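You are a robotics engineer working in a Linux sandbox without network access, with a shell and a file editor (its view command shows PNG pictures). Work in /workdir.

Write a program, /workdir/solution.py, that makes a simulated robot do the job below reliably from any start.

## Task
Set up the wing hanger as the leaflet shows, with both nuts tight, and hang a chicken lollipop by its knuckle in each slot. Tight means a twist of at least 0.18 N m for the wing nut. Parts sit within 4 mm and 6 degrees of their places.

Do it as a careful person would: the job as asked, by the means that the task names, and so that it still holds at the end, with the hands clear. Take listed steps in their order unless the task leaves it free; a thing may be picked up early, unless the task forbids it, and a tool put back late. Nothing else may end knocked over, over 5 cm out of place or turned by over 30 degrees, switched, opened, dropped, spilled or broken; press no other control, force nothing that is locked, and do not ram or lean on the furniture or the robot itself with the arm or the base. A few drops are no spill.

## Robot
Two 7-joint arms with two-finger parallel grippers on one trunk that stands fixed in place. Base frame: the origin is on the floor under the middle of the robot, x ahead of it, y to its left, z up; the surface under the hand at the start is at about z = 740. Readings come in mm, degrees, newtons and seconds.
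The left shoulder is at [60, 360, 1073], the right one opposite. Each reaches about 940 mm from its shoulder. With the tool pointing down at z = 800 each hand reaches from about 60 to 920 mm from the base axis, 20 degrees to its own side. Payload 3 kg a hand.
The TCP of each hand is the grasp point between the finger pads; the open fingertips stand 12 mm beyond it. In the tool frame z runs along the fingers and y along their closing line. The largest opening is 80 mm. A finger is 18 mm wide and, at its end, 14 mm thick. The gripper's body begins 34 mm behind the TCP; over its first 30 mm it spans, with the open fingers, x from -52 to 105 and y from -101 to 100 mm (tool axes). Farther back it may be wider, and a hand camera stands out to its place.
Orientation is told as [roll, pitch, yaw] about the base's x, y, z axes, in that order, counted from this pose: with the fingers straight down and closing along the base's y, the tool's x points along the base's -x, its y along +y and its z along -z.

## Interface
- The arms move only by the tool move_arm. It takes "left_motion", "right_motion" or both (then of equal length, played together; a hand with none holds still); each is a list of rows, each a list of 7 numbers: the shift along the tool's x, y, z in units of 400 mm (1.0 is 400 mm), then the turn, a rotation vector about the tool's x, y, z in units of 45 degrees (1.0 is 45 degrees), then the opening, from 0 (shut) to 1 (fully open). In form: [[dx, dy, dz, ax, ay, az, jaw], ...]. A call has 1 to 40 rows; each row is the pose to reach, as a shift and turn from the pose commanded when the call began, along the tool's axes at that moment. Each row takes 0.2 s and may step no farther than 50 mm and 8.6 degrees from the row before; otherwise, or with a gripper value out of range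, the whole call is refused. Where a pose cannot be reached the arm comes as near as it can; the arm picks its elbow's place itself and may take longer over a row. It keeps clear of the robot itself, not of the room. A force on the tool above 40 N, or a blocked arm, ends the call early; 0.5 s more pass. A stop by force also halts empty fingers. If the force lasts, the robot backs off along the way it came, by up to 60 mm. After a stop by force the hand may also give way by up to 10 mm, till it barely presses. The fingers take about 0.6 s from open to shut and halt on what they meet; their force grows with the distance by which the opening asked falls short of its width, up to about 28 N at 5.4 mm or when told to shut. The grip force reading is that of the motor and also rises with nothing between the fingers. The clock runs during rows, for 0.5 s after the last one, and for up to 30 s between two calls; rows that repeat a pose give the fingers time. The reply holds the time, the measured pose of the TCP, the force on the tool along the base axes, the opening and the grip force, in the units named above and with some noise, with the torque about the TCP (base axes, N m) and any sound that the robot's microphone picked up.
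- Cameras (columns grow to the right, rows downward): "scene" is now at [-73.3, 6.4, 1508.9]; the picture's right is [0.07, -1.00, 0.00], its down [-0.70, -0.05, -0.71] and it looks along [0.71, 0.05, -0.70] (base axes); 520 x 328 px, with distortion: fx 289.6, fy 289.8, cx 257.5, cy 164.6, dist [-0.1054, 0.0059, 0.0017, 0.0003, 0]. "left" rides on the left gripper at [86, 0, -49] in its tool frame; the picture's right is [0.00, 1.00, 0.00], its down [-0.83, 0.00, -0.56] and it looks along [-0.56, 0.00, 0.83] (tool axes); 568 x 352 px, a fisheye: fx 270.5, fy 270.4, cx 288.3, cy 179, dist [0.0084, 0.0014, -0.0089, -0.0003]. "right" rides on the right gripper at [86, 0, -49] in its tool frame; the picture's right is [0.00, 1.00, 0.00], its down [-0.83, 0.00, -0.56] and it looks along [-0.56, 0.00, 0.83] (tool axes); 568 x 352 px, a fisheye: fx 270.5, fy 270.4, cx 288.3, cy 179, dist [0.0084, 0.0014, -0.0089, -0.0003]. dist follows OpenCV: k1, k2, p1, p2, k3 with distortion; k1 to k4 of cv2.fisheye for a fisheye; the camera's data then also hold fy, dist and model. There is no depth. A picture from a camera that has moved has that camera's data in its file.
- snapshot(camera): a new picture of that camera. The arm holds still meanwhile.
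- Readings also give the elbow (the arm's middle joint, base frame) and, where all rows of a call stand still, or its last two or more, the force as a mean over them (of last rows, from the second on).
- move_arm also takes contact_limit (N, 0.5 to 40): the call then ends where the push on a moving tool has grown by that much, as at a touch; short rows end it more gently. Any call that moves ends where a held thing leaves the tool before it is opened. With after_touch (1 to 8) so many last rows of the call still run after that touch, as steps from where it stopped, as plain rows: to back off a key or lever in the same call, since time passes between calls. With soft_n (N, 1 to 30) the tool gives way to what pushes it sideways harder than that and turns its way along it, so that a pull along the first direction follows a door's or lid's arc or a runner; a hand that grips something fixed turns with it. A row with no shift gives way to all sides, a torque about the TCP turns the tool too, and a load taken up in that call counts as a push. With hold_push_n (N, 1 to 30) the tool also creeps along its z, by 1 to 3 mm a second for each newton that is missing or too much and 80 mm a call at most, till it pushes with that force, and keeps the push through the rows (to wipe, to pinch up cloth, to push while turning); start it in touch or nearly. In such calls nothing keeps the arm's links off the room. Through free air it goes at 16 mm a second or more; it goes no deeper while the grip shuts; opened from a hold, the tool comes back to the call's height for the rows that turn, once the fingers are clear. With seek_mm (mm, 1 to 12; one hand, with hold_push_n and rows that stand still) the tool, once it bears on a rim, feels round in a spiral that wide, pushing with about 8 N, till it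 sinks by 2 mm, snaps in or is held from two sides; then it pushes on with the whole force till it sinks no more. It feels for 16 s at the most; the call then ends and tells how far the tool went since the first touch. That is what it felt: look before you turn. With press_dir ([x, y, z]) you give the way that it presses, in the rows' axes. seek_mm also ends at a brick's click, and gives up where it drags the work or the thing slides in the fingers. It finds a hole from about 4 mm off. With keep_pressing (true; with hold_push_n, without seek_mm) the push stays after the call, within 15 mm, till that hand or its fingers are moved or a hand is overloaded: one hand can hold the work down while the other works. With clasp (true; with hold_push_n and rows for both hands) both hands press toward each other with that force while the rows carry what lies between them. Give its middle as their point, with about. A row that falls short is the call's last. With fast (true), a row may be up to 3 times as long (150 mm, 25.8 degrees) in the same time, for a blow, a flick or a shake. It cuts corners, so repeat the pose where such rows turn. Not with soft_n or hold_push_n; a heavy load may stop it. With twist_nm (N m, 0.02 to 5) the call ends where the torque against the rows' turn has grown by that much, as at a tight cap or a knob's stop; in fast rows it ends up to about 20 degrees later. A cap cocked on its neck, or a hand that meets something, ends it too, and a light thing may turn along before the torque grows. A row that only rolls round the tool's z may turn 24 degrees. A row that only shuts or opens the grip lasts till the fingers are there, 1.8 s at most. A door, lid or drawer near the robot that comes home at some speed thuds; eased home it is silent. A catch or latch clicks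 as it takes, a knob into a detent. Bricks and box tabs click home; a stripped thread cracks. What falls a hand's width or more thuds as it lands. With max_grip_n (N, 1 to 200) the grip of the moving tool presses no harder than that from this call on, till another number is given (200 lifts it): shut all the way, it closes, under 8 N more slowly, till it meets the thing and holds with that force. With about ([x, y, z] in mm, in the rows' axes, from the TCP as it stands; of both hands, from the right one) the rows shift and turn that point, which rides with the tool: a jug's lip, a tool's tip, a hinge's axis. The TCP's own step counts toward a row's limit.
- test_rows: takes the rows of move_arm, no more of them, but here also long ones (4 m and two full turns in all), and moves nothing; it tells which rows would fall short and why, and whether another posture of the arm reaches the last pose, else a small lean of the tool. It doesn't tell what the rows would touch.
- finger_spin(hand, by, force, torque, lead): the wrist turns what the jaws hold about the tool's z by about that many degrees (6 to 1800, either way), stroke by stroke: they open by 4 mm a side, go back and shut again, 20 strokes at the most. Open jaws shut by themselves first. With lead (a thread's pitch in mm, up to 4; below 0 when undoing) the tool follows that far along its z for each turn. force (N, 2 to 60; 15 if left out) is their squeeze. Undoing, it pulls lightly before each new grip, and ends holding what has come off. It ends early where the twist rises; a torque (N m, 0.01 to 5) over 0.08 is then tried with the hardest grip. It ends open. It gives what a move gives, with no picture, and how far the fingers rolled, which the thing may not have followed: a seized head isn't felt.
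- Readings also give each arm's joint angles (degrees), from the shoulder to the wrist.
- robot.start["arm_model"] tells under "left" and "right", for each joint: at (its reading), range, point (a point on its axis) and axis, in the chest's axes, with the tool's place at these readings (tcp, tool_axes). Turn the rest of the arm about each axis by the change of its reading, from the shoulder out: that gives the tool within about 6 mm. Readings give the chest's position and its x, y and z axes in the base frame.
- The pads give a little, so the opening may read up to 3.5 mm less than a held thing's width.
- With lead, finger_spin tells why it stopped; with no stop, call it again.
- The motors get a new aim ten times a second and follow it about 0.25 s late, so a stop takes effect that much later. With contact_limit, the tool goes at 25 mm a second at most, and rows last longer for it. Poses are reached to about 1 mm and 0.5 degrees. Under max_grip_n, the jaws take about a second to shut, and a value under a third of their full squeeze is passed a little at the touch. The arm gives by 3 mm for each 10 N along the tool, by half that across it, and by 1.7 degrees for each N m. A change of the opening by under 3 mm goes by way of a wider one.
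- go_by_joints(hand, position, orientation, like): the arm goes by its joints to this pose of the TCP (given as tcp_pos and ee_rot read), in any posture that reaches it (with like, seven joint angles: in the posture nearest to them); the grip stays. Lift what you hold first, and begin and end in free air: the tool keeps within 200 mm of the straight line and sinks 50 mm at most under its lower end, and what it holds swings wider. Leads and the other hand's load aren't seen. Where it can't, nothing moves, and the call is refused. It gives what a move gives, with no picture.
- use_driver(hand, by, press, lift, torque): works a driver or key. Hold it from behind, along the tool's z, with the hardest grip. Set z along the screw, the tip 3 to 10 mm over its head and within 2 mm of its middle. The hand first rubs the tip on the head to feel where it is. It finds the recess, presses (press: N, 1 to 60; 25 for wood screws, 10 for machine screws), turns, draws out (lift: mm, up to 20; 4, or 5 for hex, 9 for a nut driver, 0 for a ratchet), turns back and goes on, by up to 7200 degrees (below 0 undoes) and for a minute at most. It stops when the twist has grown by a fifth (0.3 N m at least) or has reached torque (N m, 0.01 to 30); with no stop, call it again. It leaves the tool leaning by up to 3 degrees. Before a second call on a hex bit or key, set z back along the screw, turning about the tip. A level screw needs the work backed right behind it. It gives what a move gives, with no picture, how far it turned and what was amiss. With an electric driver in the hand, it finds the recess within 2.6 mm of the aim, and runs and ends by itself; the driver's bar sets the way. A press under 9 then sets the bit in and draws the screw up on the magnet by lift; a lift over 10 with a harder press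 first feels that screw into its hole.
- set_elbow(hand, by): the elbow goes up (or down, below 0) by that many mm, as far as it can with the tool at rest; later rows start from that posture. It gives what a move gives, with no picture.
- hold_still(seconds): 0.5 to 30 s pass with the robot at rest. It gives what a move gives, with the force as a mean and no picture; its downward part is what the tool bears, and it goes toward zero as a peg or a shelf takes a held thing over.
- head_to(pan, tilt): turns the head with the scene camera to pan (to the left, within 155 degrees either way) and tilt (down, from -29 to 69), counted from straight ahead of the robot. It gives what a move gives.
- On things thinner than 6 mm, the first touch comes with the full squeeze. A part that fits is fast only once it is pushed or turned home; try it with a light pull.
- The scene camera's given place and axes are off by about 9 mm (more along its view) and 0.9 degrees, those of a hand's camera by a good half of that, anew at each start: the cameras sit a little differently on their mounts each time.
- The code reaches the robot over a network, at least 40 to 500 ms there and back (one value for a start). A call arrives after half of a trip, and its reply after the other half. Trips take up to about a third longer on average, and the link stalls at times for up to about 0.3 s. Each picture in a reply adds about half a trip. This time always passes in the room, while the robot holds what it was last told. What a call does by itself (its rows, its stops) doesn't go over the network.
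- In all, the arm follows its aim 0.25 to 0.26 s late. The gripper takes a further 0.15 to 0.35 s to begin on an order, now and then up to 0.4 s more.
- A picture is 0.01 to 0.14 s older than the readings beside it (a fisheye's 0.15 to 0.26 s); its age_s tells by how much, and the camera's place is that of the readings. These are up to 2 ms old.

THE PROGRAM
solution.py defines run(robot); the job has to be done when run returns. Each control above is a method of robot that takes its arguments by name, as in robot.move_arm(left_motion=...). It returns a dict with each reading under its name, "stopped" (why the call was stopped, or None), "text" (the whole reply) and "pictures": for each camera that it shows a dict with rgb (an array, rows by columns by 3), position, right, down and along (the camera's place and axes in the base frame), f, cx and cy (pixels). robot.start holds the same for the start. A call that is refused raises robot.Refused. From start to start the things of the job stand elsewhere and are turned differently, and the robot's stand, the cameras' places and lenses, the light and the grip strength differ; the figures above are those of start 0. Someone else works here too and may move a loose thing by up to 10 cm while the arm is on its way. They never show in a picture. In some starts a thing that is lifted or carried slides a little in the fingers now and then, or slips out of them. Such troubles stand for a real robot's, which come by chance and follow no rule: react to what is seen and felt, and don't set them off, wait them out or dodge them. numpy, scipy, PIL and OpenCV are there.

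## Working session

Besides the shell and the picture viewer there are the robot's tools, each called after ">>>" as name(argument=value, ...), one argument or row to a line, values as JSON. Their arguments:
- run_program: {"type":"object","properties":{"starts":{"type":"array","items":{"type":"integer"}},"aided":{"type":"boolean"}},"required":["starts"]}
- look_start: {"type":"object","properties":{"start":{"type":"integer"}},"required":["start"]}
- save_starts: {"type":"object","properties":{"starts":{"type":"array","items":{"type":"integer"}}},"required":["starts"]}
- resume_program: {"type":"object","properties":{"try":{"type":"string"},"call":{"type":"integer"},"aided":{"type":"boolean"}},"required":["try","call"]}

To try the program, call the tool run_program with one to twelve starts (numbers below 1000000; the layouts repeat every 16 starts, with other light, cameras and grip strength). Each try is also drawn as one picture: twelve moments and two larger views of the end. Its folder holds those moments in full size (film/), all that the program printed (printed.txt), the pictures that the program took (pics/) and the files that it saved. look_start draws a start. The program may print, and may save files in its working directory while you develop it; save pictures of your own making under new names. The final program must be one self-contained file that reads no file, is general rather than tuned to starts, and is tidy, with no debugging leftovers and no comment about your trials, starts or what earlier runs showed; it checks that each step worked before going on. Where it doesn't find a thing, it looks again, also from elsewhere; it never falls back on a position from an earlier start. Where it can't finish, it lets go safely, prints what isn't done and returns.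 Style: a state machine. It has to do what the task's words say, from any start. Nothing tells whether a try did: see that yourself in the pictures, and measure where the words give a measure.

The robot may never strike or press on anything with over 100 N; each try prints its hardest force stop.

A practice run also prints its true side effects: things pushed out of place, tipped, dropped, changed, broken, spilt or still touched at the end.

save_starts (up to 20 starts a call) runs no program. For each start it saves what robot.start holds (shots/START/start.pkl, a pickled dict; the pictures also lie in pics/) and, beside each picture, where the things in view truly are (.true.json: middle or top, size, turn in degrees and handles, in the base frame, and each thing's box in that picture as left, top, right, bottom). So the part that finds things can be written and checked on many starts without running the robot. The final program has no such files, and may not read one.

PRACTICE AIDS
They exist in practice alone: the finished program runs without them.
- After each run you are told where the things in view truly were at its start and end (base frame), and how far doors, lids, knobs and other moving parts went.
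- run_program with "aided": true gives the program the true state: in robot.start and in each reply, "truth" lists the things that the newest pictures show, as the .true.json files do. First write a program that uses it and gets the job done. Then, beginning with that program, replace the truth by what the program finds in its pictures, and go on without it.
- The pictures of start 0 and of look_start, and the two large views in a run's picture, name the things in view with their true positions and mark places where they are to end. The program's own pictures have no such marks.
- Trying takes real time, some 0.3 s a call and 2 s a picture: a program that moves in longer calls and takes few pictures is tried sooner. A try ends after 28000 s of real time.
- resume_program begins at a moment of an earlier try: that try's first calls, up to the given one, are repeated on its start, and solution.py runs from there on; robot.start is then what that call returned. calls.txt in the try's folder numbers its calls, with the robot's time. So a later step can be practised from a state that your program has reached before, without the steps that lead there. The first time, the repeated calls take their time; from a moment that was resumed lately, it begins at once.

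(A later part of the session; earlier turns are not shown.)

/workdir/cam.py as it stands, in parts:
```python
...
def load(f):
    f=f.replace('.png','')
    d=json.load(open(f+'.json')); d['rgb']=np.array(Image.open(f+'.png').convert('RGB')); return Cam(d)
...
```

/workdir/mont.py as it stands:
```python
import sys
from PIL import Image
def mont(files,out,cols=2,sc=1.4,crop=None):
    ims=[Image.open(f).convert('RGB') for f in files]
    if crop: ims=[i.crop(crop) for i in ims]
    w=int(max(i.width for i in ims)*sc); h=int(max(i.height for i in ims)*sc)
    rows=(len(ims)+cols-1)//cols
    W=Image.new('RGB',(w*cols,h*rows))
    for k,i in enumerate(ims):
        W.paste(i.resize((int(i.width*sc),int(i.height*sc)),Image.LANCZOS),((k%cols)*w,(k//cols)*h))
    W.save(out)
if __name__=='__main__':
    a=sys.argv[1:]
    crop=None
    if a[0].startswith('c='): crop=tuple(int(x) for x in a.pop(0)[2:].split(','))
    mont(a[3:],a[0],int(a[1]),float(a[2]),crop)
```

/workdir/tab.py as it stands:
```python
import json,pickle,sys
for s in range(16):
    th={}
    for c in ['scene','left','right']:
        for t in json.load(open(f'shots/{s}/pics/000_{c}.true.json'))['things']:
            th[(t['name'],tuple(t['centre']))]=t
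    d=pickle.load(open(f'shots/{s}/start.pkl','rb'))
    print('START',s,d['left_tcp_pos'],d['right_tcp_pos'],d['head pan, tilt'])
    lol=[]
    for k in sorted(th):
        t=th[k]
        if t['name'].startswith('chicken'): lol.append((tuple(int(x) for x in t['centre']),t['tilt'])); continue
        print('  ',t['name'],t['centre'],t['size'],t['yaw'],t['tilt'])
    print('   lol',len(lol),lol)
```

View /workdir/start0/pics/000_scene.png

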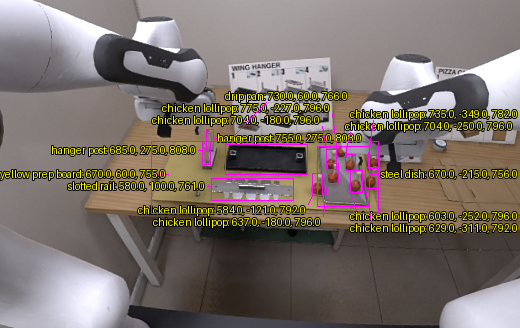

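```bash
cd /workdir; ls runs runs/010_start0/pics runs/007_start0/pics runs/009*/pics runs/006_start0/pics | head -120; python tab.py | head -150
```

```text
runs:
002_start1
003_start0
004_start0
005_start0
006_start0
007_start0
008_start0
009_start0
009_start13
009_start4
010_start0
010_start13
010_start4

runs/006_start0/pics:
000_left.json
000_left.png
000_right.json
000_right.png
000_scene.json
000_scene.png
006_left.json
006_left.png
010_left.json
010_left.png
012_left.json
012_left.png
015_left.json
015_left.png
021_left.json
021_left.png
023_left.json
023_left.png
031_left.json
031_left.png
035_left.json
035_left.png
041_left.json
041_left.png
043_left.json
043_left.png
046_left.json
046_left.png
054_left.json
054_left.png
056_left.json
056_left.png
064_left.json
064_left.png
072_left.json
072_left.png
078_left.json
078_left.png
080_left.json
080_left.png
083_left.json
083_left.png
088_left.json
088_left.png
091_right.json
091_right.png
093_left.json
093_left.png
094_right.json
094_right.png
097_left.json
097_left.png
098_right.json
098_right.png

runs/007_start0/pics:
101_right.json
101_right.png
103_right.json
103_right.png
108_left.json
108_left.png
111_left.json
111_left.png
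113_left.json
113_left.png
121_left.json
121_left.png
123_left.json
123_left.png
126_left.json
126_left.png
132_left.json
132_left.png
135_left.json
135_left.png
138_left.json
138_left.png
141_left.json
141_left.png

runs/009_start0/pics:
000_left.json
000_left.png
000_right.json
000_right.png
000_scene.json
000_scene.png
003_left.json
003_left.png
007_left.json
007_left.png
009_left.json
009_left.png
011_left.json
011_left.png
014_left.json
014_left.png
017_left.json
017_left.png
019_left.json
019_left.png
022_left.json
022_left.png
START 0 [516.8, 275.1, 1047.3] [487.8, -242.1, 992.4] [4.1, 44.4]
   drip pan [730.0, 60.0, 766.0] [300.0, 130.0, 32.0] -90.0 0
   hanger post [685.0, 275.0, 808.0] [14.0, 14.0, 117.0] -90.0 0
   hanger post [755.0, 275.0, 808.0] [14.0, 14.0, 117.0] -90.0 0
   slotted rail [580.0, 100.0, 761.0] [280.0, 90.0, 22.0] -90.0 0
   steel dish [670.0, -215.0, 756.0] [150.0, 280.0, 12.0] -90.0 0
   wing nut [542.0, 283.0, 760.0] [32.0, 16.0, 20.0] -149.0 0
   wing nut [615.0, 459.0, 747.0] [32.0, 16.0, 20.0] 179.0 96
   yellow prep board [670.0, 60.0, 755.0] [760.0, 320.0, 30.0] -90.0 0
   lol 8 [((584, -121, 792), 0), ((603, -252, 796), 0), ((629, -311, 792), 0), ((637, -180, 796), 0), ((704, -250, 796), 0), ((704, -180, 796), 0), ((735, -349, 782), 0), ((775, -227, 796), 0)]
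START 1 [627.9, 129.3, 993.8] [480.5, -289.5, 1020.6] [-8.6, 52.6]
   drip pan [580.0, 10.0, 766.0] [300.0, 130.0, 32.0] -90.0 0
   hanger post [535.0, 225.0, 808.0] [14.0, 14.0, 117.0] -90.0 0
   hanger post [605.0, 225.0, 808.0] [14.0, 14.0, 117.0] -90.0 0
   slotted rail [394.0, 15.0, 761.0] [280.0, 90.0, 22.0] -97.0 0
   steel dish [520.0, -265.0, 756.0] [150.0, 280.0, 12.0] -90.0 0
   wing nut [361.0, 237.0, 760.0] [32.0, 16.0, 20.0] -61.0 0
   wing nut [381.0, 292.0, 760.0] [32.0, 16.0, 20.0] -83.0 0
   yellow prep board [520.0, 10.0, 755.0] [760.0, 320.0, 30.0] -90.0 0
   lol 8 [((438, -235, 796), 0), ((465, -393, 782), 0), ((485, -317, 796), 0), ((496, -210, 796), 0), ((548, -245, 796), 0), ((554, -300, 796), 0), ((569, -171, 792), 0), ((623, -319, 796), 0)]
START 2 [479.6, 73.6, 1009.6] [517.2, -367.1, 1020.3] [-4.9, 46.8]
   drip pan [680.0, -40.0, 766.0] [300.0, 130.0, 32.0] -90.0 0
   hanger post [635.0, 175.0, 808.0] [14.0, 14.0, 117.0] -90.0 0
   hanger post [705.0, 175.0, 808.0] [14.0, 14.0, 117.0] -90.0 0
   slotted rail [522.0, -42.0, 761.0] [280.0, 90.0, 22.0] 86.0 0
   steel dish [620.0, -315.0, 756.0] [150.0, 280.0, 12.0] -90.0 0
   wing nut [461.0, 263.0, 760.0] [32.0, 16.0, 20.0] 24.0 0
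   wing nut [514.0, 159.0, 760.0] [32.0, 16.0, 20.0] -160.0 0
   yellow prep board [620.0, -40.0, 755.0] [760.0, 320.0, 30.0] -90.0 0
   lol 8 [((501, -444, 782), 0), ((520, -280, 796), 0), ((587, -280, 796), 0), ((605, -512, 754), 99), ((648, -222, 792), 0), ((654, -350, 796), 0), ((706, -283, 796), 0), ((902, -427, 754), 99)]
START 3 [536.7, 128.4, 1000.3] [621.4, -302.7, 1060.1] [-1.0, 45.3]
   drip pan [730.0, 10.0, 766.0] [300.0, 130.0, 32.0] -90.0 0
   hanger post [685.0, 225.0, 808.0] [14.0, 14.0, 117.0] -90.0 0
   hanger post [755.0, 225.0, 808.0] [14.0, 14.0, 117.0] -90.0 0
   slotted rail [580.0, 50.0, 761.0] [280.0, 90.0, 22.0] -90.0 0
   steel dish [670.0, -265.0, 756.0] [150.0, 280.0, 12.0] -90.0 0
   wing nut [494.0, 287.0, 750.0] [32.0, 16.0, 20.0] -84.0 0
   wing nut [536.0, 263.0, 760.0] [32.0, 16.0, 20.0] 1.0 0
   yellow prep board [670.0, 10.0, 755.0] [760.0, 320.0, 30.0] -90.0 0
   lol 8 [((569, -230, 796), 0), ((574, -362, 792), 0), ((599, -156, 792), 0), ((637, -300, 796), 0), ((684, -220, 796), 0), ((715, -358, 792), 0), ((760, -272, 796), 0), ((787, -361, 792), 0)]
START 4 [659.5, 183.5, 1081.9] [571.9, -387.5, 1094.6] [-14.0, 45.8]
   drip pan [730.0, -90.0, 766.0] [300.0, 130.0, 32.0] -90.0 0
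   hanger post [685.0, 125.0, 808.0] [14.0, 14.0, 117.0] -90.0 0
   hanger post [755.0, 125.0, 808.0] [14.0, 14.0, 117.0] -90.0 0
   slotted rail [580.0, -50.0, 761.0] [280.0, 90.0, 22.0] -90.0 0
   steel dish [670.0, -365.0, 756.0] [150.0, 280.0, 12.0] -90.0 0
   wing nut [538.0, 131.0, 760.0] [32.0, 16.0, 20.0] -65.0 0
   wing nut [583.0, 172.0, 760.0] [32.0, 16.0, 20.0] 145.0 0
   yellow prep board [670.0, -90.0, 755.0] [760.0, 320.0, 30.0] -90.0 0
   lol 8 [((490, -309, 782), 0), ((575, -389, 796), 0), ((599, -555, 754), 99), ((637, -330, 796), 0), ((704, -330, 796), 0), ((716, -401, 796), 0), ((771, -400, 796), 0), ((771, -330, 796), 0)]
START 5 [515.4, 174.0, 1092.3] [538.1, -272.0, 1090.6] [1.9, 52.6]
   drip pan [580.0, 60.0, 766.0] [300.0, 130.0, 32.0] -90.0 0
   hanger post [535.0, 275.0, 808.0] [14.0, 14.0, 117.0] -90.0 0
   hanger post [605.0, 275.0, 808.0] [14.0, 14.0, 117.0] -90.0 0
   slotted rail [393.0, 52.0, 761.0] [280.0, 90.0, 22.0] -109.0 0
   steel dish [520.0, -215.0, 756.0] [150.0, 280.0, 12.0] -90.0 0
   wing nut [465.0, 392.0, 760.0] [32.0, 16.0, 20.0] -55.0 0
   wing nut [468.0, 302.0, 760.0] [32.0, 16.0, 20.0] 73.0 0
   yellow prep board [520.0, 60.0, 755.0] [760.0, 320.0, 30.0] -90.0 0
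   lol 8 [((407, -165, 796), 0), ((421, -402, 754), 98), ((487, -180, 796), 0), ((539, -345, 782), 0), ((554, -180, 796), 0), ((581, -239, 796), 0), ((597, -311, 792), 0), ((621, -180, 796), 0)]
START 6 [642.1, 196.4, 1080.3] [499.5, -310.6, 1043.7] [-6.7, 47.8]
   drip pan [680.0, -40.0, 766.0] [300.0, 130.0, 32.0] -90.0 0
   hanger post [635.0, 175.0, 808.0] [14.0, 14.0, 117.0] -90.0 0
   hanger post [705.0, 175.0, 808.0] [14.0, 14.0, 117.0] -90.0 0
   slotted rail [530.0, 0.0, 761.0] [280.0, 90.0, 22.0] -90.0 0
   steel dish [620.0, -315.0, 756.0] [150.0, 280.0, 12.0] -90.0 0
   wing nut [469.0, 333.0, 760.0] [32.0, 16.0, 20.0] -89.0 0
   wing nut [471.0, 222.0, 760.0] [32.0, 16.0, 20.0] -20.0 0
   yellow prep board [620.0, -40.0, 755.0] [760.0, 320.0, 30.0] -90.0 0
   lol 8 [((441, -334, 782), 0), ((520, -280, 796), 0), ((573, -221, 792), 0), ((580, -311, 796), 0), ((628, -212, 792), 0), ((654, -350, 796), 0), ((721, -350, 796), 0), ((721, -280, 796), 0)]
START 7 [605.9, 169.5, 1029.7] [537.8, -332.8, 1090.2] [4.1, 46.1]
   drip pan [730.0, 10.0, 766.0] [300.0, 130.0, 32.0] -90.0 0
   hanger post [685.0, 225.0, 808.0] [14.0, 14.0, 117.0] -90.0 0
   hanger post [755.0, 225.0, 808.0] [14.0, 14.0, 117.0] -90.0 0
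   slotted rail [580.0, 50.0, 761.0] [280.0, 90.0, 22.0] -90.0 0
   steel dish [670.0, -265.0, 756.0] [150.0, 280.0, 12.0] -90.0 0
   wing nut [545.0, 362.0, 760.0] [32.0, 16.0, 20.0] 124.0 0
   wing nut [615.0, 294.0, 760.0] [32.0, 16.0, 20.0] -69.0 0
   yellow prep board [670.0, 10.0, 755.0] [760.0, 320.0, 30.0] -90.0 0
   lol 8 [((525, -171, 792), 0), ((550, -304, 796), 0), ((637, -300, 796), 0), ((637, -230, 796), 0), ((704, -300, 796), 0), ((704, -230, 796), 0), ((758, -284, 796), 0), ((760, -362, 792), 0)]
START 8 [601.5, 242.0, 1027.0] [569.2, -250.1, 992.3] [2.1, 47.3]
   drip pan [680.0, 60.0, 766.0] [300.0, 130.0, 32.0] -90.0 0
   hanger post [635.0, 275.0, 808.0] [14.0, 14.0, 117.0] -90.0 0
   hanger post [705.0, 275.0, 808.0] [14.0, 14.0, 117.0] -90.0 0
   slotted rail [530.0, 100.0, 761.0] [280.0, 90.0, 22.0] -90.0 0
   steel dish [620.0, -215.0, 756.0] [150.0, 280.0, 12.0] -90.0 0
   wing nut [424.0, 278.0, 750.0] [32.0, 16.0, 20.0] 81.0 0
   wing nut [570.0, 381.0, 760.0] [32.0, 16.0, 20.0] -168.0 0
   yellow prep board [620.0, 60.0, 755.0] [760.0, 320.0, 30.0] -90.0 0
   lol 8 [((440, -234, 782), 0), ((503, -206, 796), 0), ((587, -250, 796), 0), ((587, -120, 792), 0), ((654, -250, 796), 0), ((654, -180, 796), 0), ((721, -180, 796), 0), ((734, -333, 788), 3)]
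START 9 [611.1, 204.6, 1030.2] [528.6, -292.4, 1001.0] [-0.6, 48.7]
   drip pan [630.0, 10.0, 766.0] [300.0, 130.0, 32.0] -90.0 0
   hanger post [585.0, 225.0, 808.0] [14.0, 14.0, 117.0] -90.0 0
   hanger post [655.0, 225.0, 808.0] [14.0, 14.0, 117.0] -90.0 0
   slotted rail [447.0, 72.0, 761.0] [280.0, 90.0, 22.0] -75.0 0
   steel dish [570.0, -265.0, 756.0] [150.0, 280.0, 12.0] -90.0 0
   wing nut [395.0, 268.0, 750.0] [32.0, 16.0, 20.0] -89.0 0
   wing nut [470.0, 414.0, 747.0] [32.0, 16.0, 20.0] 180.0 96
   yellow prep board [570.0, 10.0, 755.0] [760.0, 320.0, 30.0] -90.0 0
   lol 8 [((440, -170, 792), 0), ((470, -300, 796), 0), ((522, -154, 792), 0), ((527, -303, 796), 0), ((604, -300, 796), 0), ((604, -230, 796), 0), ((662, -281, 796), 0), ((729, -248, 792), 0)]
START 10 [517.0, 172.5, 1005.2] [533.1, -197.6, 1000.1] [1.7, 50.6]
   drip pan [580.0, 60.0, 766.0] [300.0, 130.0, 32.0] -90.0 0
   hanger post [535.0, 275.0, 808.0] [14.0, 14.0, 117.0] -90.0 0
   hanger post [605.0, 275.0, 808.0] [14.0, 14.0, 117.0] -90.0 0
   slotted rail [430.0, 100.0, 761.0] [280.0, 90.0, 22.0] -90.0 0
   steel dish [520.0, -215.0, 756.0] [150.0, 280.0, 12.0] -90.0 0
   wing nut [393.0, 307.0, 760.0] [32.0, 16.0, 20.0] -79.0 0
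   wing nut [455.0, 339.0, 760.0] [32.0, 16.0, 20.0] -159.0 0
   yellow prep board [520.0, 60.0, 755.0] [760.0, 320.0, 30.0] -90.0 0
   lol 8 [((412, -308, 792), 0), ((420, -180, 796), 0), ((487, -180, 796), 0), ((499, -310, 792), 0), ((559, -222, 796), 0), ((588, -398, 754), 99), ((621, -250, 796), 0), ((621, -180, 796), 0)]
START 11 [603.6, 229.2, 1028.8] [558.8, -209.8, 1023.9] [7.1, 45.9]
   drip pan [730.0, 60.0, 766.0] [300.0, 130.0, 32.0] -90.0 0
   hanger post [685.0, 275.0, 808.0] [14.0, 14.0, 117.0] -90.0 0
   hanger post [755.0, 275.0, 808.0] [14.0, 14.0, 117.0] -90.0 0
   slotted rail [580.0, 100.0, 761.0] [280.0, 90.0, 22.0] -90.0 0
   steel dish [670.0, -215.0, 756.0] [150.0, 280.0, 12.0] -90.0 0
   wing nut [535.0, 275.0, 760.0] [32.0, 16.0, 20.0] 136.0 0
   wing nut [547.0, 380.0, 760.0] [32.0, 16.0, 20.0] 85.0 0
   yellow prep board [670.0, 60.0, 755.0] [760.0, 320.0, 30.0] -90.0 0
   lol 8 [((526, -100, 792), 0), ((581, -204, 796), 0), ((637, -180, 796), 0), ((644, -266, 796), 0), ((687, -171, 796), 0), ((704, -250, 796), 0), ((788, -267, 796), 0), ((790, -169, 796), 0)]
START 12 [571.6, 227.5, 1042.2] [595.8, -327.6, 1006.1] [-3.7, 52.3]
   brown drumette [670.0, -438.0, 758.0] [82.0, 36.0, 28.0] -176.0 0
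   hanger post [535.0, 225.0, 808.0] [14.0, 14.0, 117.0] -90.0 0
   hanger post [605.0, 225.0, 808.0] [14.0, 14.0, 117.0] -90.0 0
   slotted rail [430.0, 50.0, 761.0] [280.0, 90.0, 22.0] -90.0 0
   steel dish [520.0, -265.0, 756.0] [150.0, 280.0, 12.0] -90.0 0
   wing nut [350.0, 363.0, 750.0] [32.0, 16.0, 20.0] 124.0 0
   wing nut [388.0, 258.0, 760.0] [32.0, 16.0, 20.0] -74.0 0
   yellow drumette [670.0, -499.0, 759.0] [82.0, 37.0, 29.0] -2.0 0
   lol 8 [((397, -146, 792), 0), ((428, -282, 796), 0), ((475, -149, 792), 0), ((487, -300, 796), 0), ((541, -247, 796), 0), ((544, -427, 754), 99), ((554, -300, 796), 0), ((633, -248, 796), 0)]
START 13 [580.5, 112.8, 1030.8] [452.4, -341.2, 1091.5] [-8.9, 44.9]
   drip pan [730.0, -40.0, 766.0] [300.0, 130.0, 32.0] -90.0 0
   hanger post [685.0, 175.0, 808.0] [14.0, 14.0, 117.0] -90.0 0
   hanger post [755.0, 175.0, 808.0] [14.0, 14.0, 117.0] -90.0 0
   slotted rail [580.0, 0.0, 761.0] [280.0, 90.0, 22.0] -90.0 0
   steel dish [670.0, -315.0, 756.0] [150.0, 280.0, 12.0] -90.0 0
   wing nut [559.0, 170.0, 760.0] [32.0, 16.0, 20.0] -152.0 0
   wing nut [619.0, 301.0, 760.0] [32.0, 16.0, 20.0] 35.0 0
   yellow prep board [670.0, -40.0, 755.0] [760.0, 320.0, 30.0] -90.0 0
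   lol 8 [((569, -280, 796), 0), ((573, -520, 754), 99), ((573, -370, 796), 0), ((636, -305, 796), 0), ((677, -410, 792), 0), ((695, -344, 796), 0), ((778, -418, 792), 0), ((788, -298, 796), 0)]
START 14 [565.9, 232.5, 986.7] [451.2, -268.5, 1091.4] [-5.4, 48.9]
   drip pan [680.0, 10.0, 766.0] [300.0, 130.0, 32.0] -90.0 0
   hanger post [635.0, 225.0, 808.0] [14.0, 14.0, 117.0] -90.0 0
   hanger post [705.0, 225.0, 808.0] [14.0, 14.0, 117.0] -90.0 0
   slotted rail [530.0, 50.0, 761.0] [280.0, 90.0, 22.0] -90.0 0
   steel dish [620.0, -265.0, 756.0] [150.0, 280.0, 12.0] -90.0 0
   wing nut [443.0, 223.0, 747.0] [32.0, 16.0, 20.0] 89.0 96
   wing nut [461.0, 373.0, 760.0] [32.0, 16.0, 20.0] 110.0 0
   yellow prep board [620.0, 10.0, 755.0] [760.0, 320.0, 30.0] -90.0 0
   lol 8 [((503, -295, 796), 0), ((512, -170, 792), 0), ((561, -367, 792), 0), ((600, -272, 796), 0), ((654, -230, 796), 0), ((667, -394, 782), 0), ((749, -358, 792), 0), ((866, -235, 754), 99)]
```

```bash
cd /workdir; python mont.py v/a.png 2 1.5 runs/010_start0/pics/*right.png
```

```text
(no output)
```

View /workdir/v/a.png

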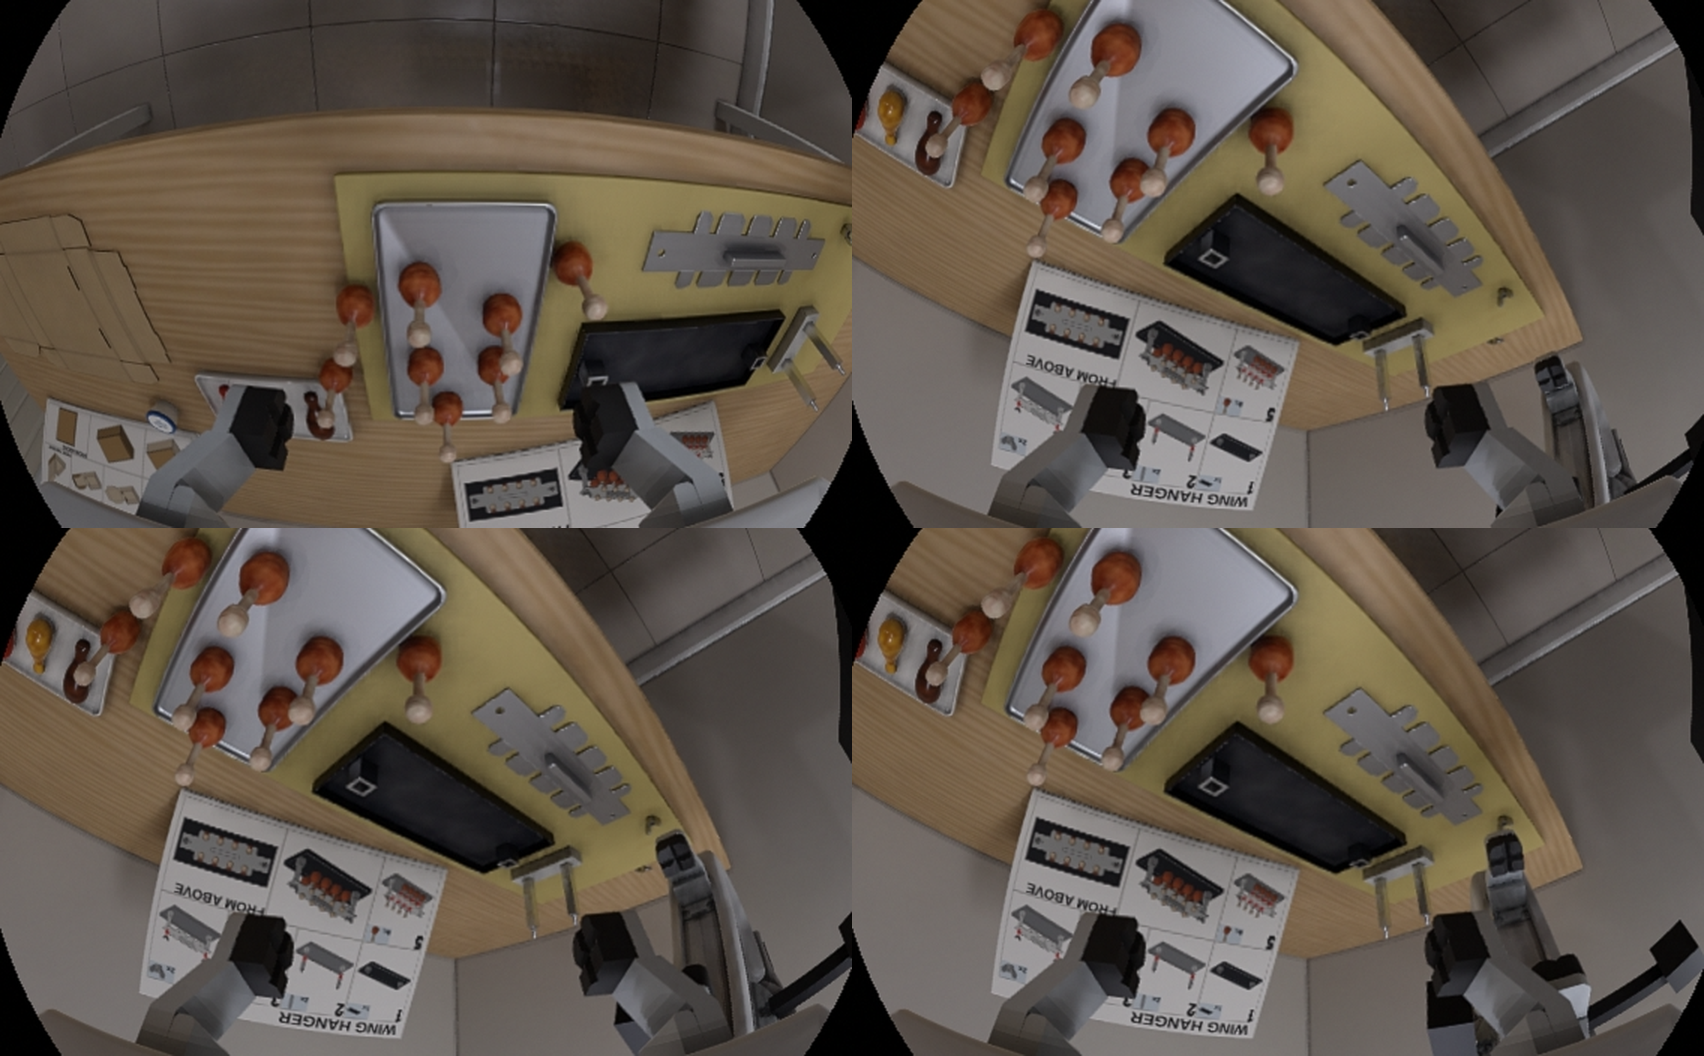

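```bash
cd /workdir; python mont.py v/b.png 4 0.9 shots/{0..15}/pics/000_scene.png; ls shots/0/pics
```

```text
000_left.json
000_left.png
000_left.true.json
000_right.json
000_right.png
000_right.true.json
000_scene.json
000_scene.png
000_scene.true.json
```

```bash
cd /workdir; python mont.py c=380,180,500,300 v/a.png 3 5 $(ls runs/010_start0/pics/*right.png | tail -3)
```

```text
(no output)
```

View /workdir/v/a.png

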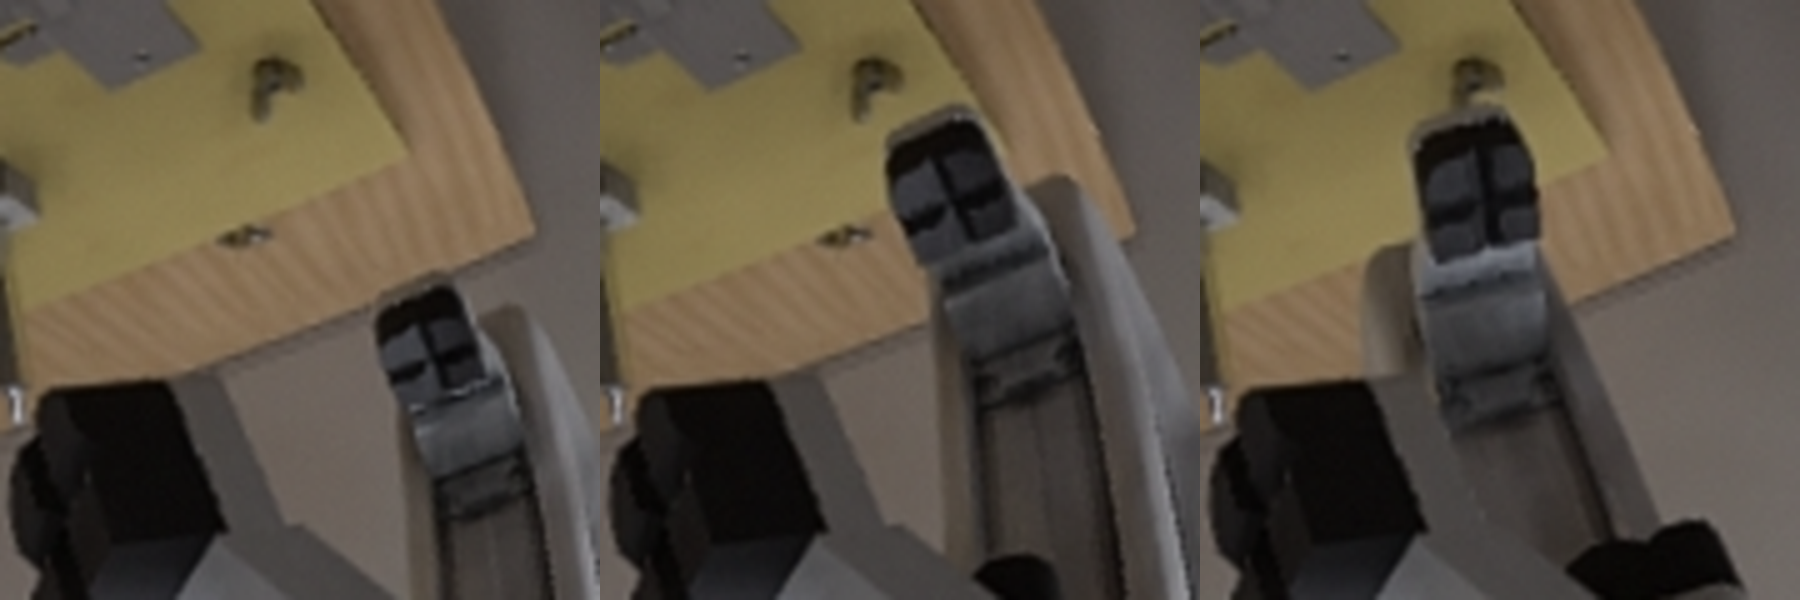

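View /workdir/v/b.png

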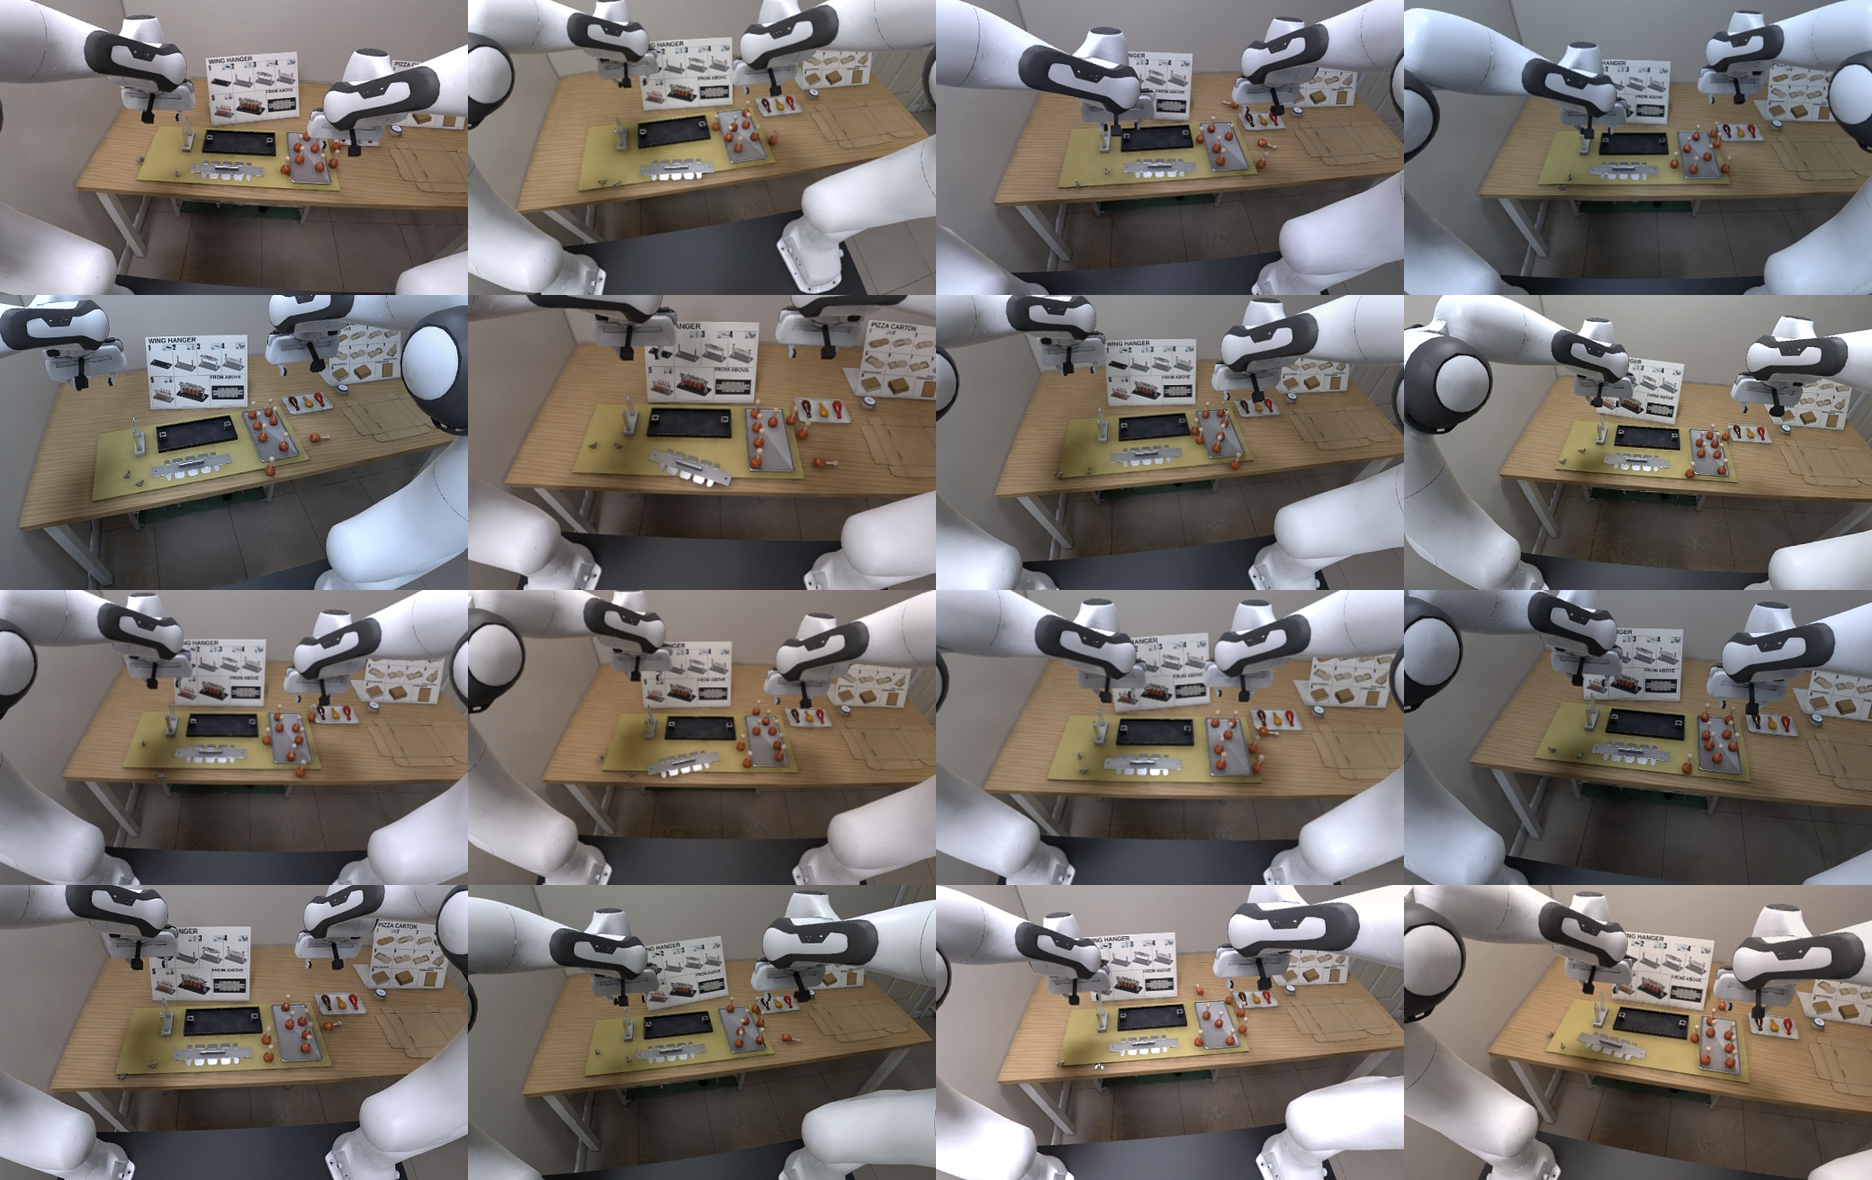

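```bash
cd /workdir; python tab.py | tail -12; mkdir -p dev; cat > dev/motion.py <<'EOF'
import numpy as np
from scipy.spatial.transform import Rotation

DOWN = np.diag([-1.0, 1.0, -1.0])
SHOULDER = {"left": np.array([60.0, 360.0, 1073.0]), "right": np.array([60.0, -360.0, 1073.0])}

def axes(pose):
    return Rotation.from_euler("ZYX", pose[3:6], degrees=True).as_matrix() @ DOWN

def at(point, yaw=0.0, pitch=0.0, roll=0.0):
    return np.array([*point, yaw, pitch, roll], float)

def up(pose, dz):
    return pose + np.array([0, 0, dz, 0, 0, 0])

def level(pose, z):
    return up(pose, z - pose[2])

def wrap(angle, period=360.0):
    return (angle + period / 2) % period - period / 2

def heading(yaw):
    return np.array([np.cos(np.radians(yaw)), np.sin(np.radians(yaw)), 0.0])

def slack(side, pose):
    z = axes(pose)[:, 2]
    v = pose[:3] - 207 * z - SHOULDER[side]
    along = v @ z
    return 715 - np.hypot(along, np.linalg.norm(v - along * z) - 88)

class Hand:
    def __init__(self, robot, side):
        self.robot, self.side, self.reply = robot, side, robot.start
        self.aim = np.zeros(6)
        self.aim = self.pose
        self.jaw = 80.0 if self.reply[side+'_finger_force']<2 and self.gap>78 else (self.gap if self.reply[side+'_finger_force']<2 else 0.)
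        self.verbose = False

    @property
    def pose(self):
        turn = Rotation.from_euler("xyz", self.reply[self.side + "_ee_rot"], degrees=True).as_euler("ZYX", degrees=True)
        turn[0] = self.aim[3] + wrap(turn[0] - self.aim[3])
        return np.r_[self.reply[self.side + "_tcp_pos"], turn]
    @property
    def gap(self): return self.reply[self.side + "_finger_gap"]
    @property
    def force(self): return np.array(self.reply[self.side + "_ft_force"])
    @property
    def torque(self): return np.array(self.reply[self.side + "_ft_torque"])

    def log(self, tag=''):
        L=self.reply; h=self.side
        known=('time','left_','right_','chest','head pan','left joints','right joints')
        ex=[l[:300] for l in L['text'].split('\n') if l and not l.startswith(known)]
        if self.verbose or tag or ex:
            print(f"{L['time']:.0f}s",tag,h[0],np.round(self.pose,1).tolist(),'F',L[h+'_ft_force'],'T',L[h+'_ft_torque'],'gap',L[h+'_finger_gap'],L[h+'_finger_force'],*(['>>',ex] if ex else []))

    def send(self, poses, jaws, **options):
        while len(poses):
            n = min(40, len(poses))
            turned = np.abs(np.array(poses[:n])[:, 3:] - self.aim[3:]).sum(1) > 179.9
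            if turned.any(): n = max(1,int(turned.argmax()))
            frame = axes(self.aim)
            rows = [[*(frame.T @ (p[:3] - self.aim[:3]) / 400),
                     *(Rotation.from_matrix(frame.T @ axes(p)).as_rotvec(degrees=True) / 45), j / 80]
                    for p, j in zip(poses[:n], jaws[:n])]
            self.reply = self.robot.move_arm(**{self.side + "_motion": rows}, **options)
            self.aim, self.jaw = np.array(poses[n - 1]), jaws[n - 1]
            self.log()
            if self.reply["stopped"] or "out of reach" in self.reply["text"]:
                self.aim = self.pose
                return False
            if "hold_push_n" in options or "soft_n" in options:
                self.aim = self.pose
            poses, jaws = poses[n:], jaws[n:]
        return True

    def move(self, *stops, jaw=None, pace=40.0, turn=8.0, rest=0, **options):
        poses, last = [], self.aim
        for stop in stops:
            d = stop - last
            n = max(1, int(np.ceil(np.linalg.norm(d[:3]) / pace)), int(np.ceil(np.linalg.norm(d[3:]) / turn)))
            poses += [last + d * (i + 1) / n for i in range(n)]
            last = stop
        poses += [last] * rest
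        return self.send(poses, [self.jaw if jaw is None else jaw] * len(poses), **options)

    def grip(self, jaw, **options):
        return self.send([self.aim], [jaw], **options)

    def settle(self, pose, tol=0.35, **kw):
        ok=self.move(pose, rest=1, **kw)
        for _ in range(3):
            e = pose - self.pose
            if np.linalg.norm(e[:2]) < tol: break
            ok=self.move(self.aim + 0.8 * e, rest=1)
        return ok

    def call(self, name, **k):
        self.reply=getattr(self.robot,name)(hand=self.side,**k) if name!='hold_still' else self.robot.hold_still(**k)
        self.log(name)
        if name!='hold_still': self.aim=self.pose; self.jaw=self.gap
EOF
cat > dev/aid.py <<'EOF'
import pickle, numpy as np
from motion import *
np.set_printoptions(precision=1,suppress=True,linewidth=170)
class Stop(Exception): pass
class Aid:
    def __init__(s,robot):
        s.r=robot; s.H={h:Hand(robot,h) for h in('left','right')}; s.n=0
        s.f=open('shots.pkl','wb')
    def snap(s,cam,tag=''):
        r=s.r.snapshot(camera=cam); d=dict(r['pictures'][cam]); T=r.get('truth') or []
        if isinstance(T,dict): T=T.get('things',T)
        d.update(tag=tag,cam=cam,truth=T,pose={h:s.H[h].pose for h in s.H},gap={h:s.H[h].gap for h in s.H})
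        pickle.dump(d,s.f); s.f.flush(); s.T=T
        return T
    def find(s,name,near=None,T=None):
        o=[t for t in (s.T if T is None else T) if name in t['name']]
        if near is None: return o
        if not o: return None
        return min(o,key=lambda t:np.linalg.norm(np.array(t['centre'])[:len(near)]-near))
def show(t): return None if t is None else (t['name'],t['centre'],t['yaw'],t['tilt'],t['foot_top_z'])
def shots(path):
    o=[]
    with open(path if path.endswith('.pkl') else path+'/shots.pkl','rb') as f:
        while True:
            try: o.append(pickle.load(f))
            except Exception: return o
EOF
python - <<'EOF'
import sys; sys.path.insert(0,'/workdir/dev')
from motion import *
for yaw,p in((0,0),(0,-15),(0,-25),(25,-15),(25,-20),(25,-25)):
    print(yaw,p,[round(slack('right',at((798,y,877),yaw,p))) for y in(-9,37,83,129)],[round(slack('left',at((730,y,842),0,p))) for y in(-115,-165,-215)])
EOF
```

```text
   yellow prep board [620.0, 10.0, 755.0] [760.0, 320.0, 30.0] -90.0 0
   lol 8 [((503, -295, 796), 0), ((512, -170, 792), 0), ((561, -367, 792), 0), ((600, -272, 796), 0), ((654, -230, 796), 0), ((667, -394, 782), 0), ((749, -358, 792), 0), ((866, -235, 754), 99)]
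START 15 [533.2, 255.6, 1023.1] [502.0, -175.9, 1038.7] [11.7, 46.8]
   drip pan [680.0, 110.0, 766.0] [300.0, 130.0, 32.0] -90.0 0
   hanger post [635.0, 325.0, 808.0] [14.0, 14.0, 117.0] -90.0 0
   hanger post [705.0, 325.0, 808.0] [14.0, 14.0, 117.0] -90.0 0
   slotted rail [534.0, 246.0, 761.0] [280.0, 90.0, 22.0] -99.0 0
   steel dish [620.0, -165.0, 756.0] [150.0, 280.0, 12.0] -90.0 0
   wing nut [488.0, 427.0, 760.0] [32.0, 16.0, 20.0] 32.0 0
   wing nut [544.0, 506.0, 747.0] [32.0, 16.0, 20.0] 174.0 96
   yellow prep board [620.0, 110.0, 755.0] [760.0, 320.0, 30.0] -90.0 0
   lol 8 [((516, -111, 796), 0), ((519, -200, 796), 0), ((586, -200, 796), 0), ((618, -68, 792), 0), ((653, -200, 796), 0), ((654, -130, 796), 0), ((720, -130, 796), 0), ((871, -184, 754), 98)]
0 0 [-14, -35, -58, -82] [-19, -49, -80]
0 -15 [31, 9, -15, -40] [21, -10, -43]
0 -25 [56, 34, 9, -17] [43, 11, -23]
25 -15 [36, 15, -8, -33] [21, -10, -43]
25 -20 [51, 30, 7, -18] [33, 1, -32]
25 -25 [63, 43, 20, -5] [43, 11, -23]
```

```bash
cd /workdir; cat > dev/simcal.py <<'EOF'
import sys; sys.path.insert(0,'/workdir/dev')
from motion import *
M0=np.array([[0,1,0],[-.829,0,-.559],[-.559,0,.829]]); P0=np.array([86,0,-49.])
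def proj(pose,x,P):
    R=axes(pose); M=M0@R.T; p=pose[:3]+R@P0+x[:3]@M
    M=Rotation.from_rotvec(x[3:6],degrees=True).as_matrix().T@M
    q=(P-p)@M.T; r=np.hypot(q[:,0],q[:,1]); t=np.arctan2(r,q[:,2])
    return q[:,:2]*(t/r)[:,None]*270, q
pts=np.array([[sx*9,y+sy*9,0] for y in(125,-125) for sx in(-1,1) for sy in(-1,1)],float)
def ev(views,verbose=False):
    def f(x):
        P=Rotation.from_euler('z',x[9],degrees=True).apply(pts)+x[6:9]
        return np.concatenate([proj(v,x,P)[0] for v in views])
    u=f(np.zeros(10)); ok=(abs(u[:,0])<250)&(abs(u[:,1])<165)&~((u[:,1]>65)&(abs(u[:,0])>75))
    if verbose: print(ok.reshape(-1,2,4).sum(-1).tolist())
    J=np.stack([(f(np.eye(10)[i]*1e-4)-u)[ok].ravel()/1e-4 for i in range(10)],1)
    C=np.linalg.inv(J.T@J)*.4**2
    return np.sqrt(np.diag(C))
def V(x,y,z,yaw,p=0,r=0): return at((x,y,z),yaw,p,r)
np.set_printoptions(precision=2,suppress=True)
A=[V(-40,40,210,0),V(0,140,130,-80),V(-30,100,115,0,20),V(-90,60,115,0,-22),V(-10,60,125,70),V(-20,20,150,-20,10,20)]
print(ev(A,1))
B=[V(-40,30,210,0),V(0,120,130,-85,-5),V(-20,60,115,0,20),V(-100,40,115,0,-22),V(-10,80,125,80,10),V(-40,120,130,-20,0,-22),V(-40,-20,130,20,0,22)]
print(ev(B,1))
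for i in range(len(B)): print(i,ev(B[:i]+B[i+1:]))
EOF
python dev/simcal.py
```

```text
[[4, 4], [4, 4], [4, 4], [4, 4], [4, 0], [4, 0]]
[0.4  0.36 0.32 0.08 0.09 0.09 0.18 0.12 0.28 0.11]
[[4, 4], [4, 4], [4, 4], [4, 4], [4, 0], [4, 4], [4, 4]]
[0.34 0.26 0.2  0.06 0.08 0.09 0.14 0.1  0.23 0.1 ]
0 [0.35 0.28 0.21 0.06 0.08 0.1  0.15 0.1  0.23 0.11]
1 [0.46 0.33 0.22 0.07 0.1  0.1  0.2  0.16 0.24 0.11]
2 [0.37 0.28 0.22 0.06 0.09 0.1  0.16 0.1  0.27 0.11]
3 [0.36 0.26 0.22 0.06 0.09 0.13 0.18 0.1  0.27 0.14]
4 [0.46 0.28 0.2  0.06 0.1  0.11 0.15 0.12 0.25 0.12]
5 [0.36 0.29 0.23 0.06 0.08 0.09 0.14 0.1  0.27 0.1 ]
6 [0.36 0.31 0.27 0.07 0.09 0.1  0.16 0.11 0.27 0.11]
```

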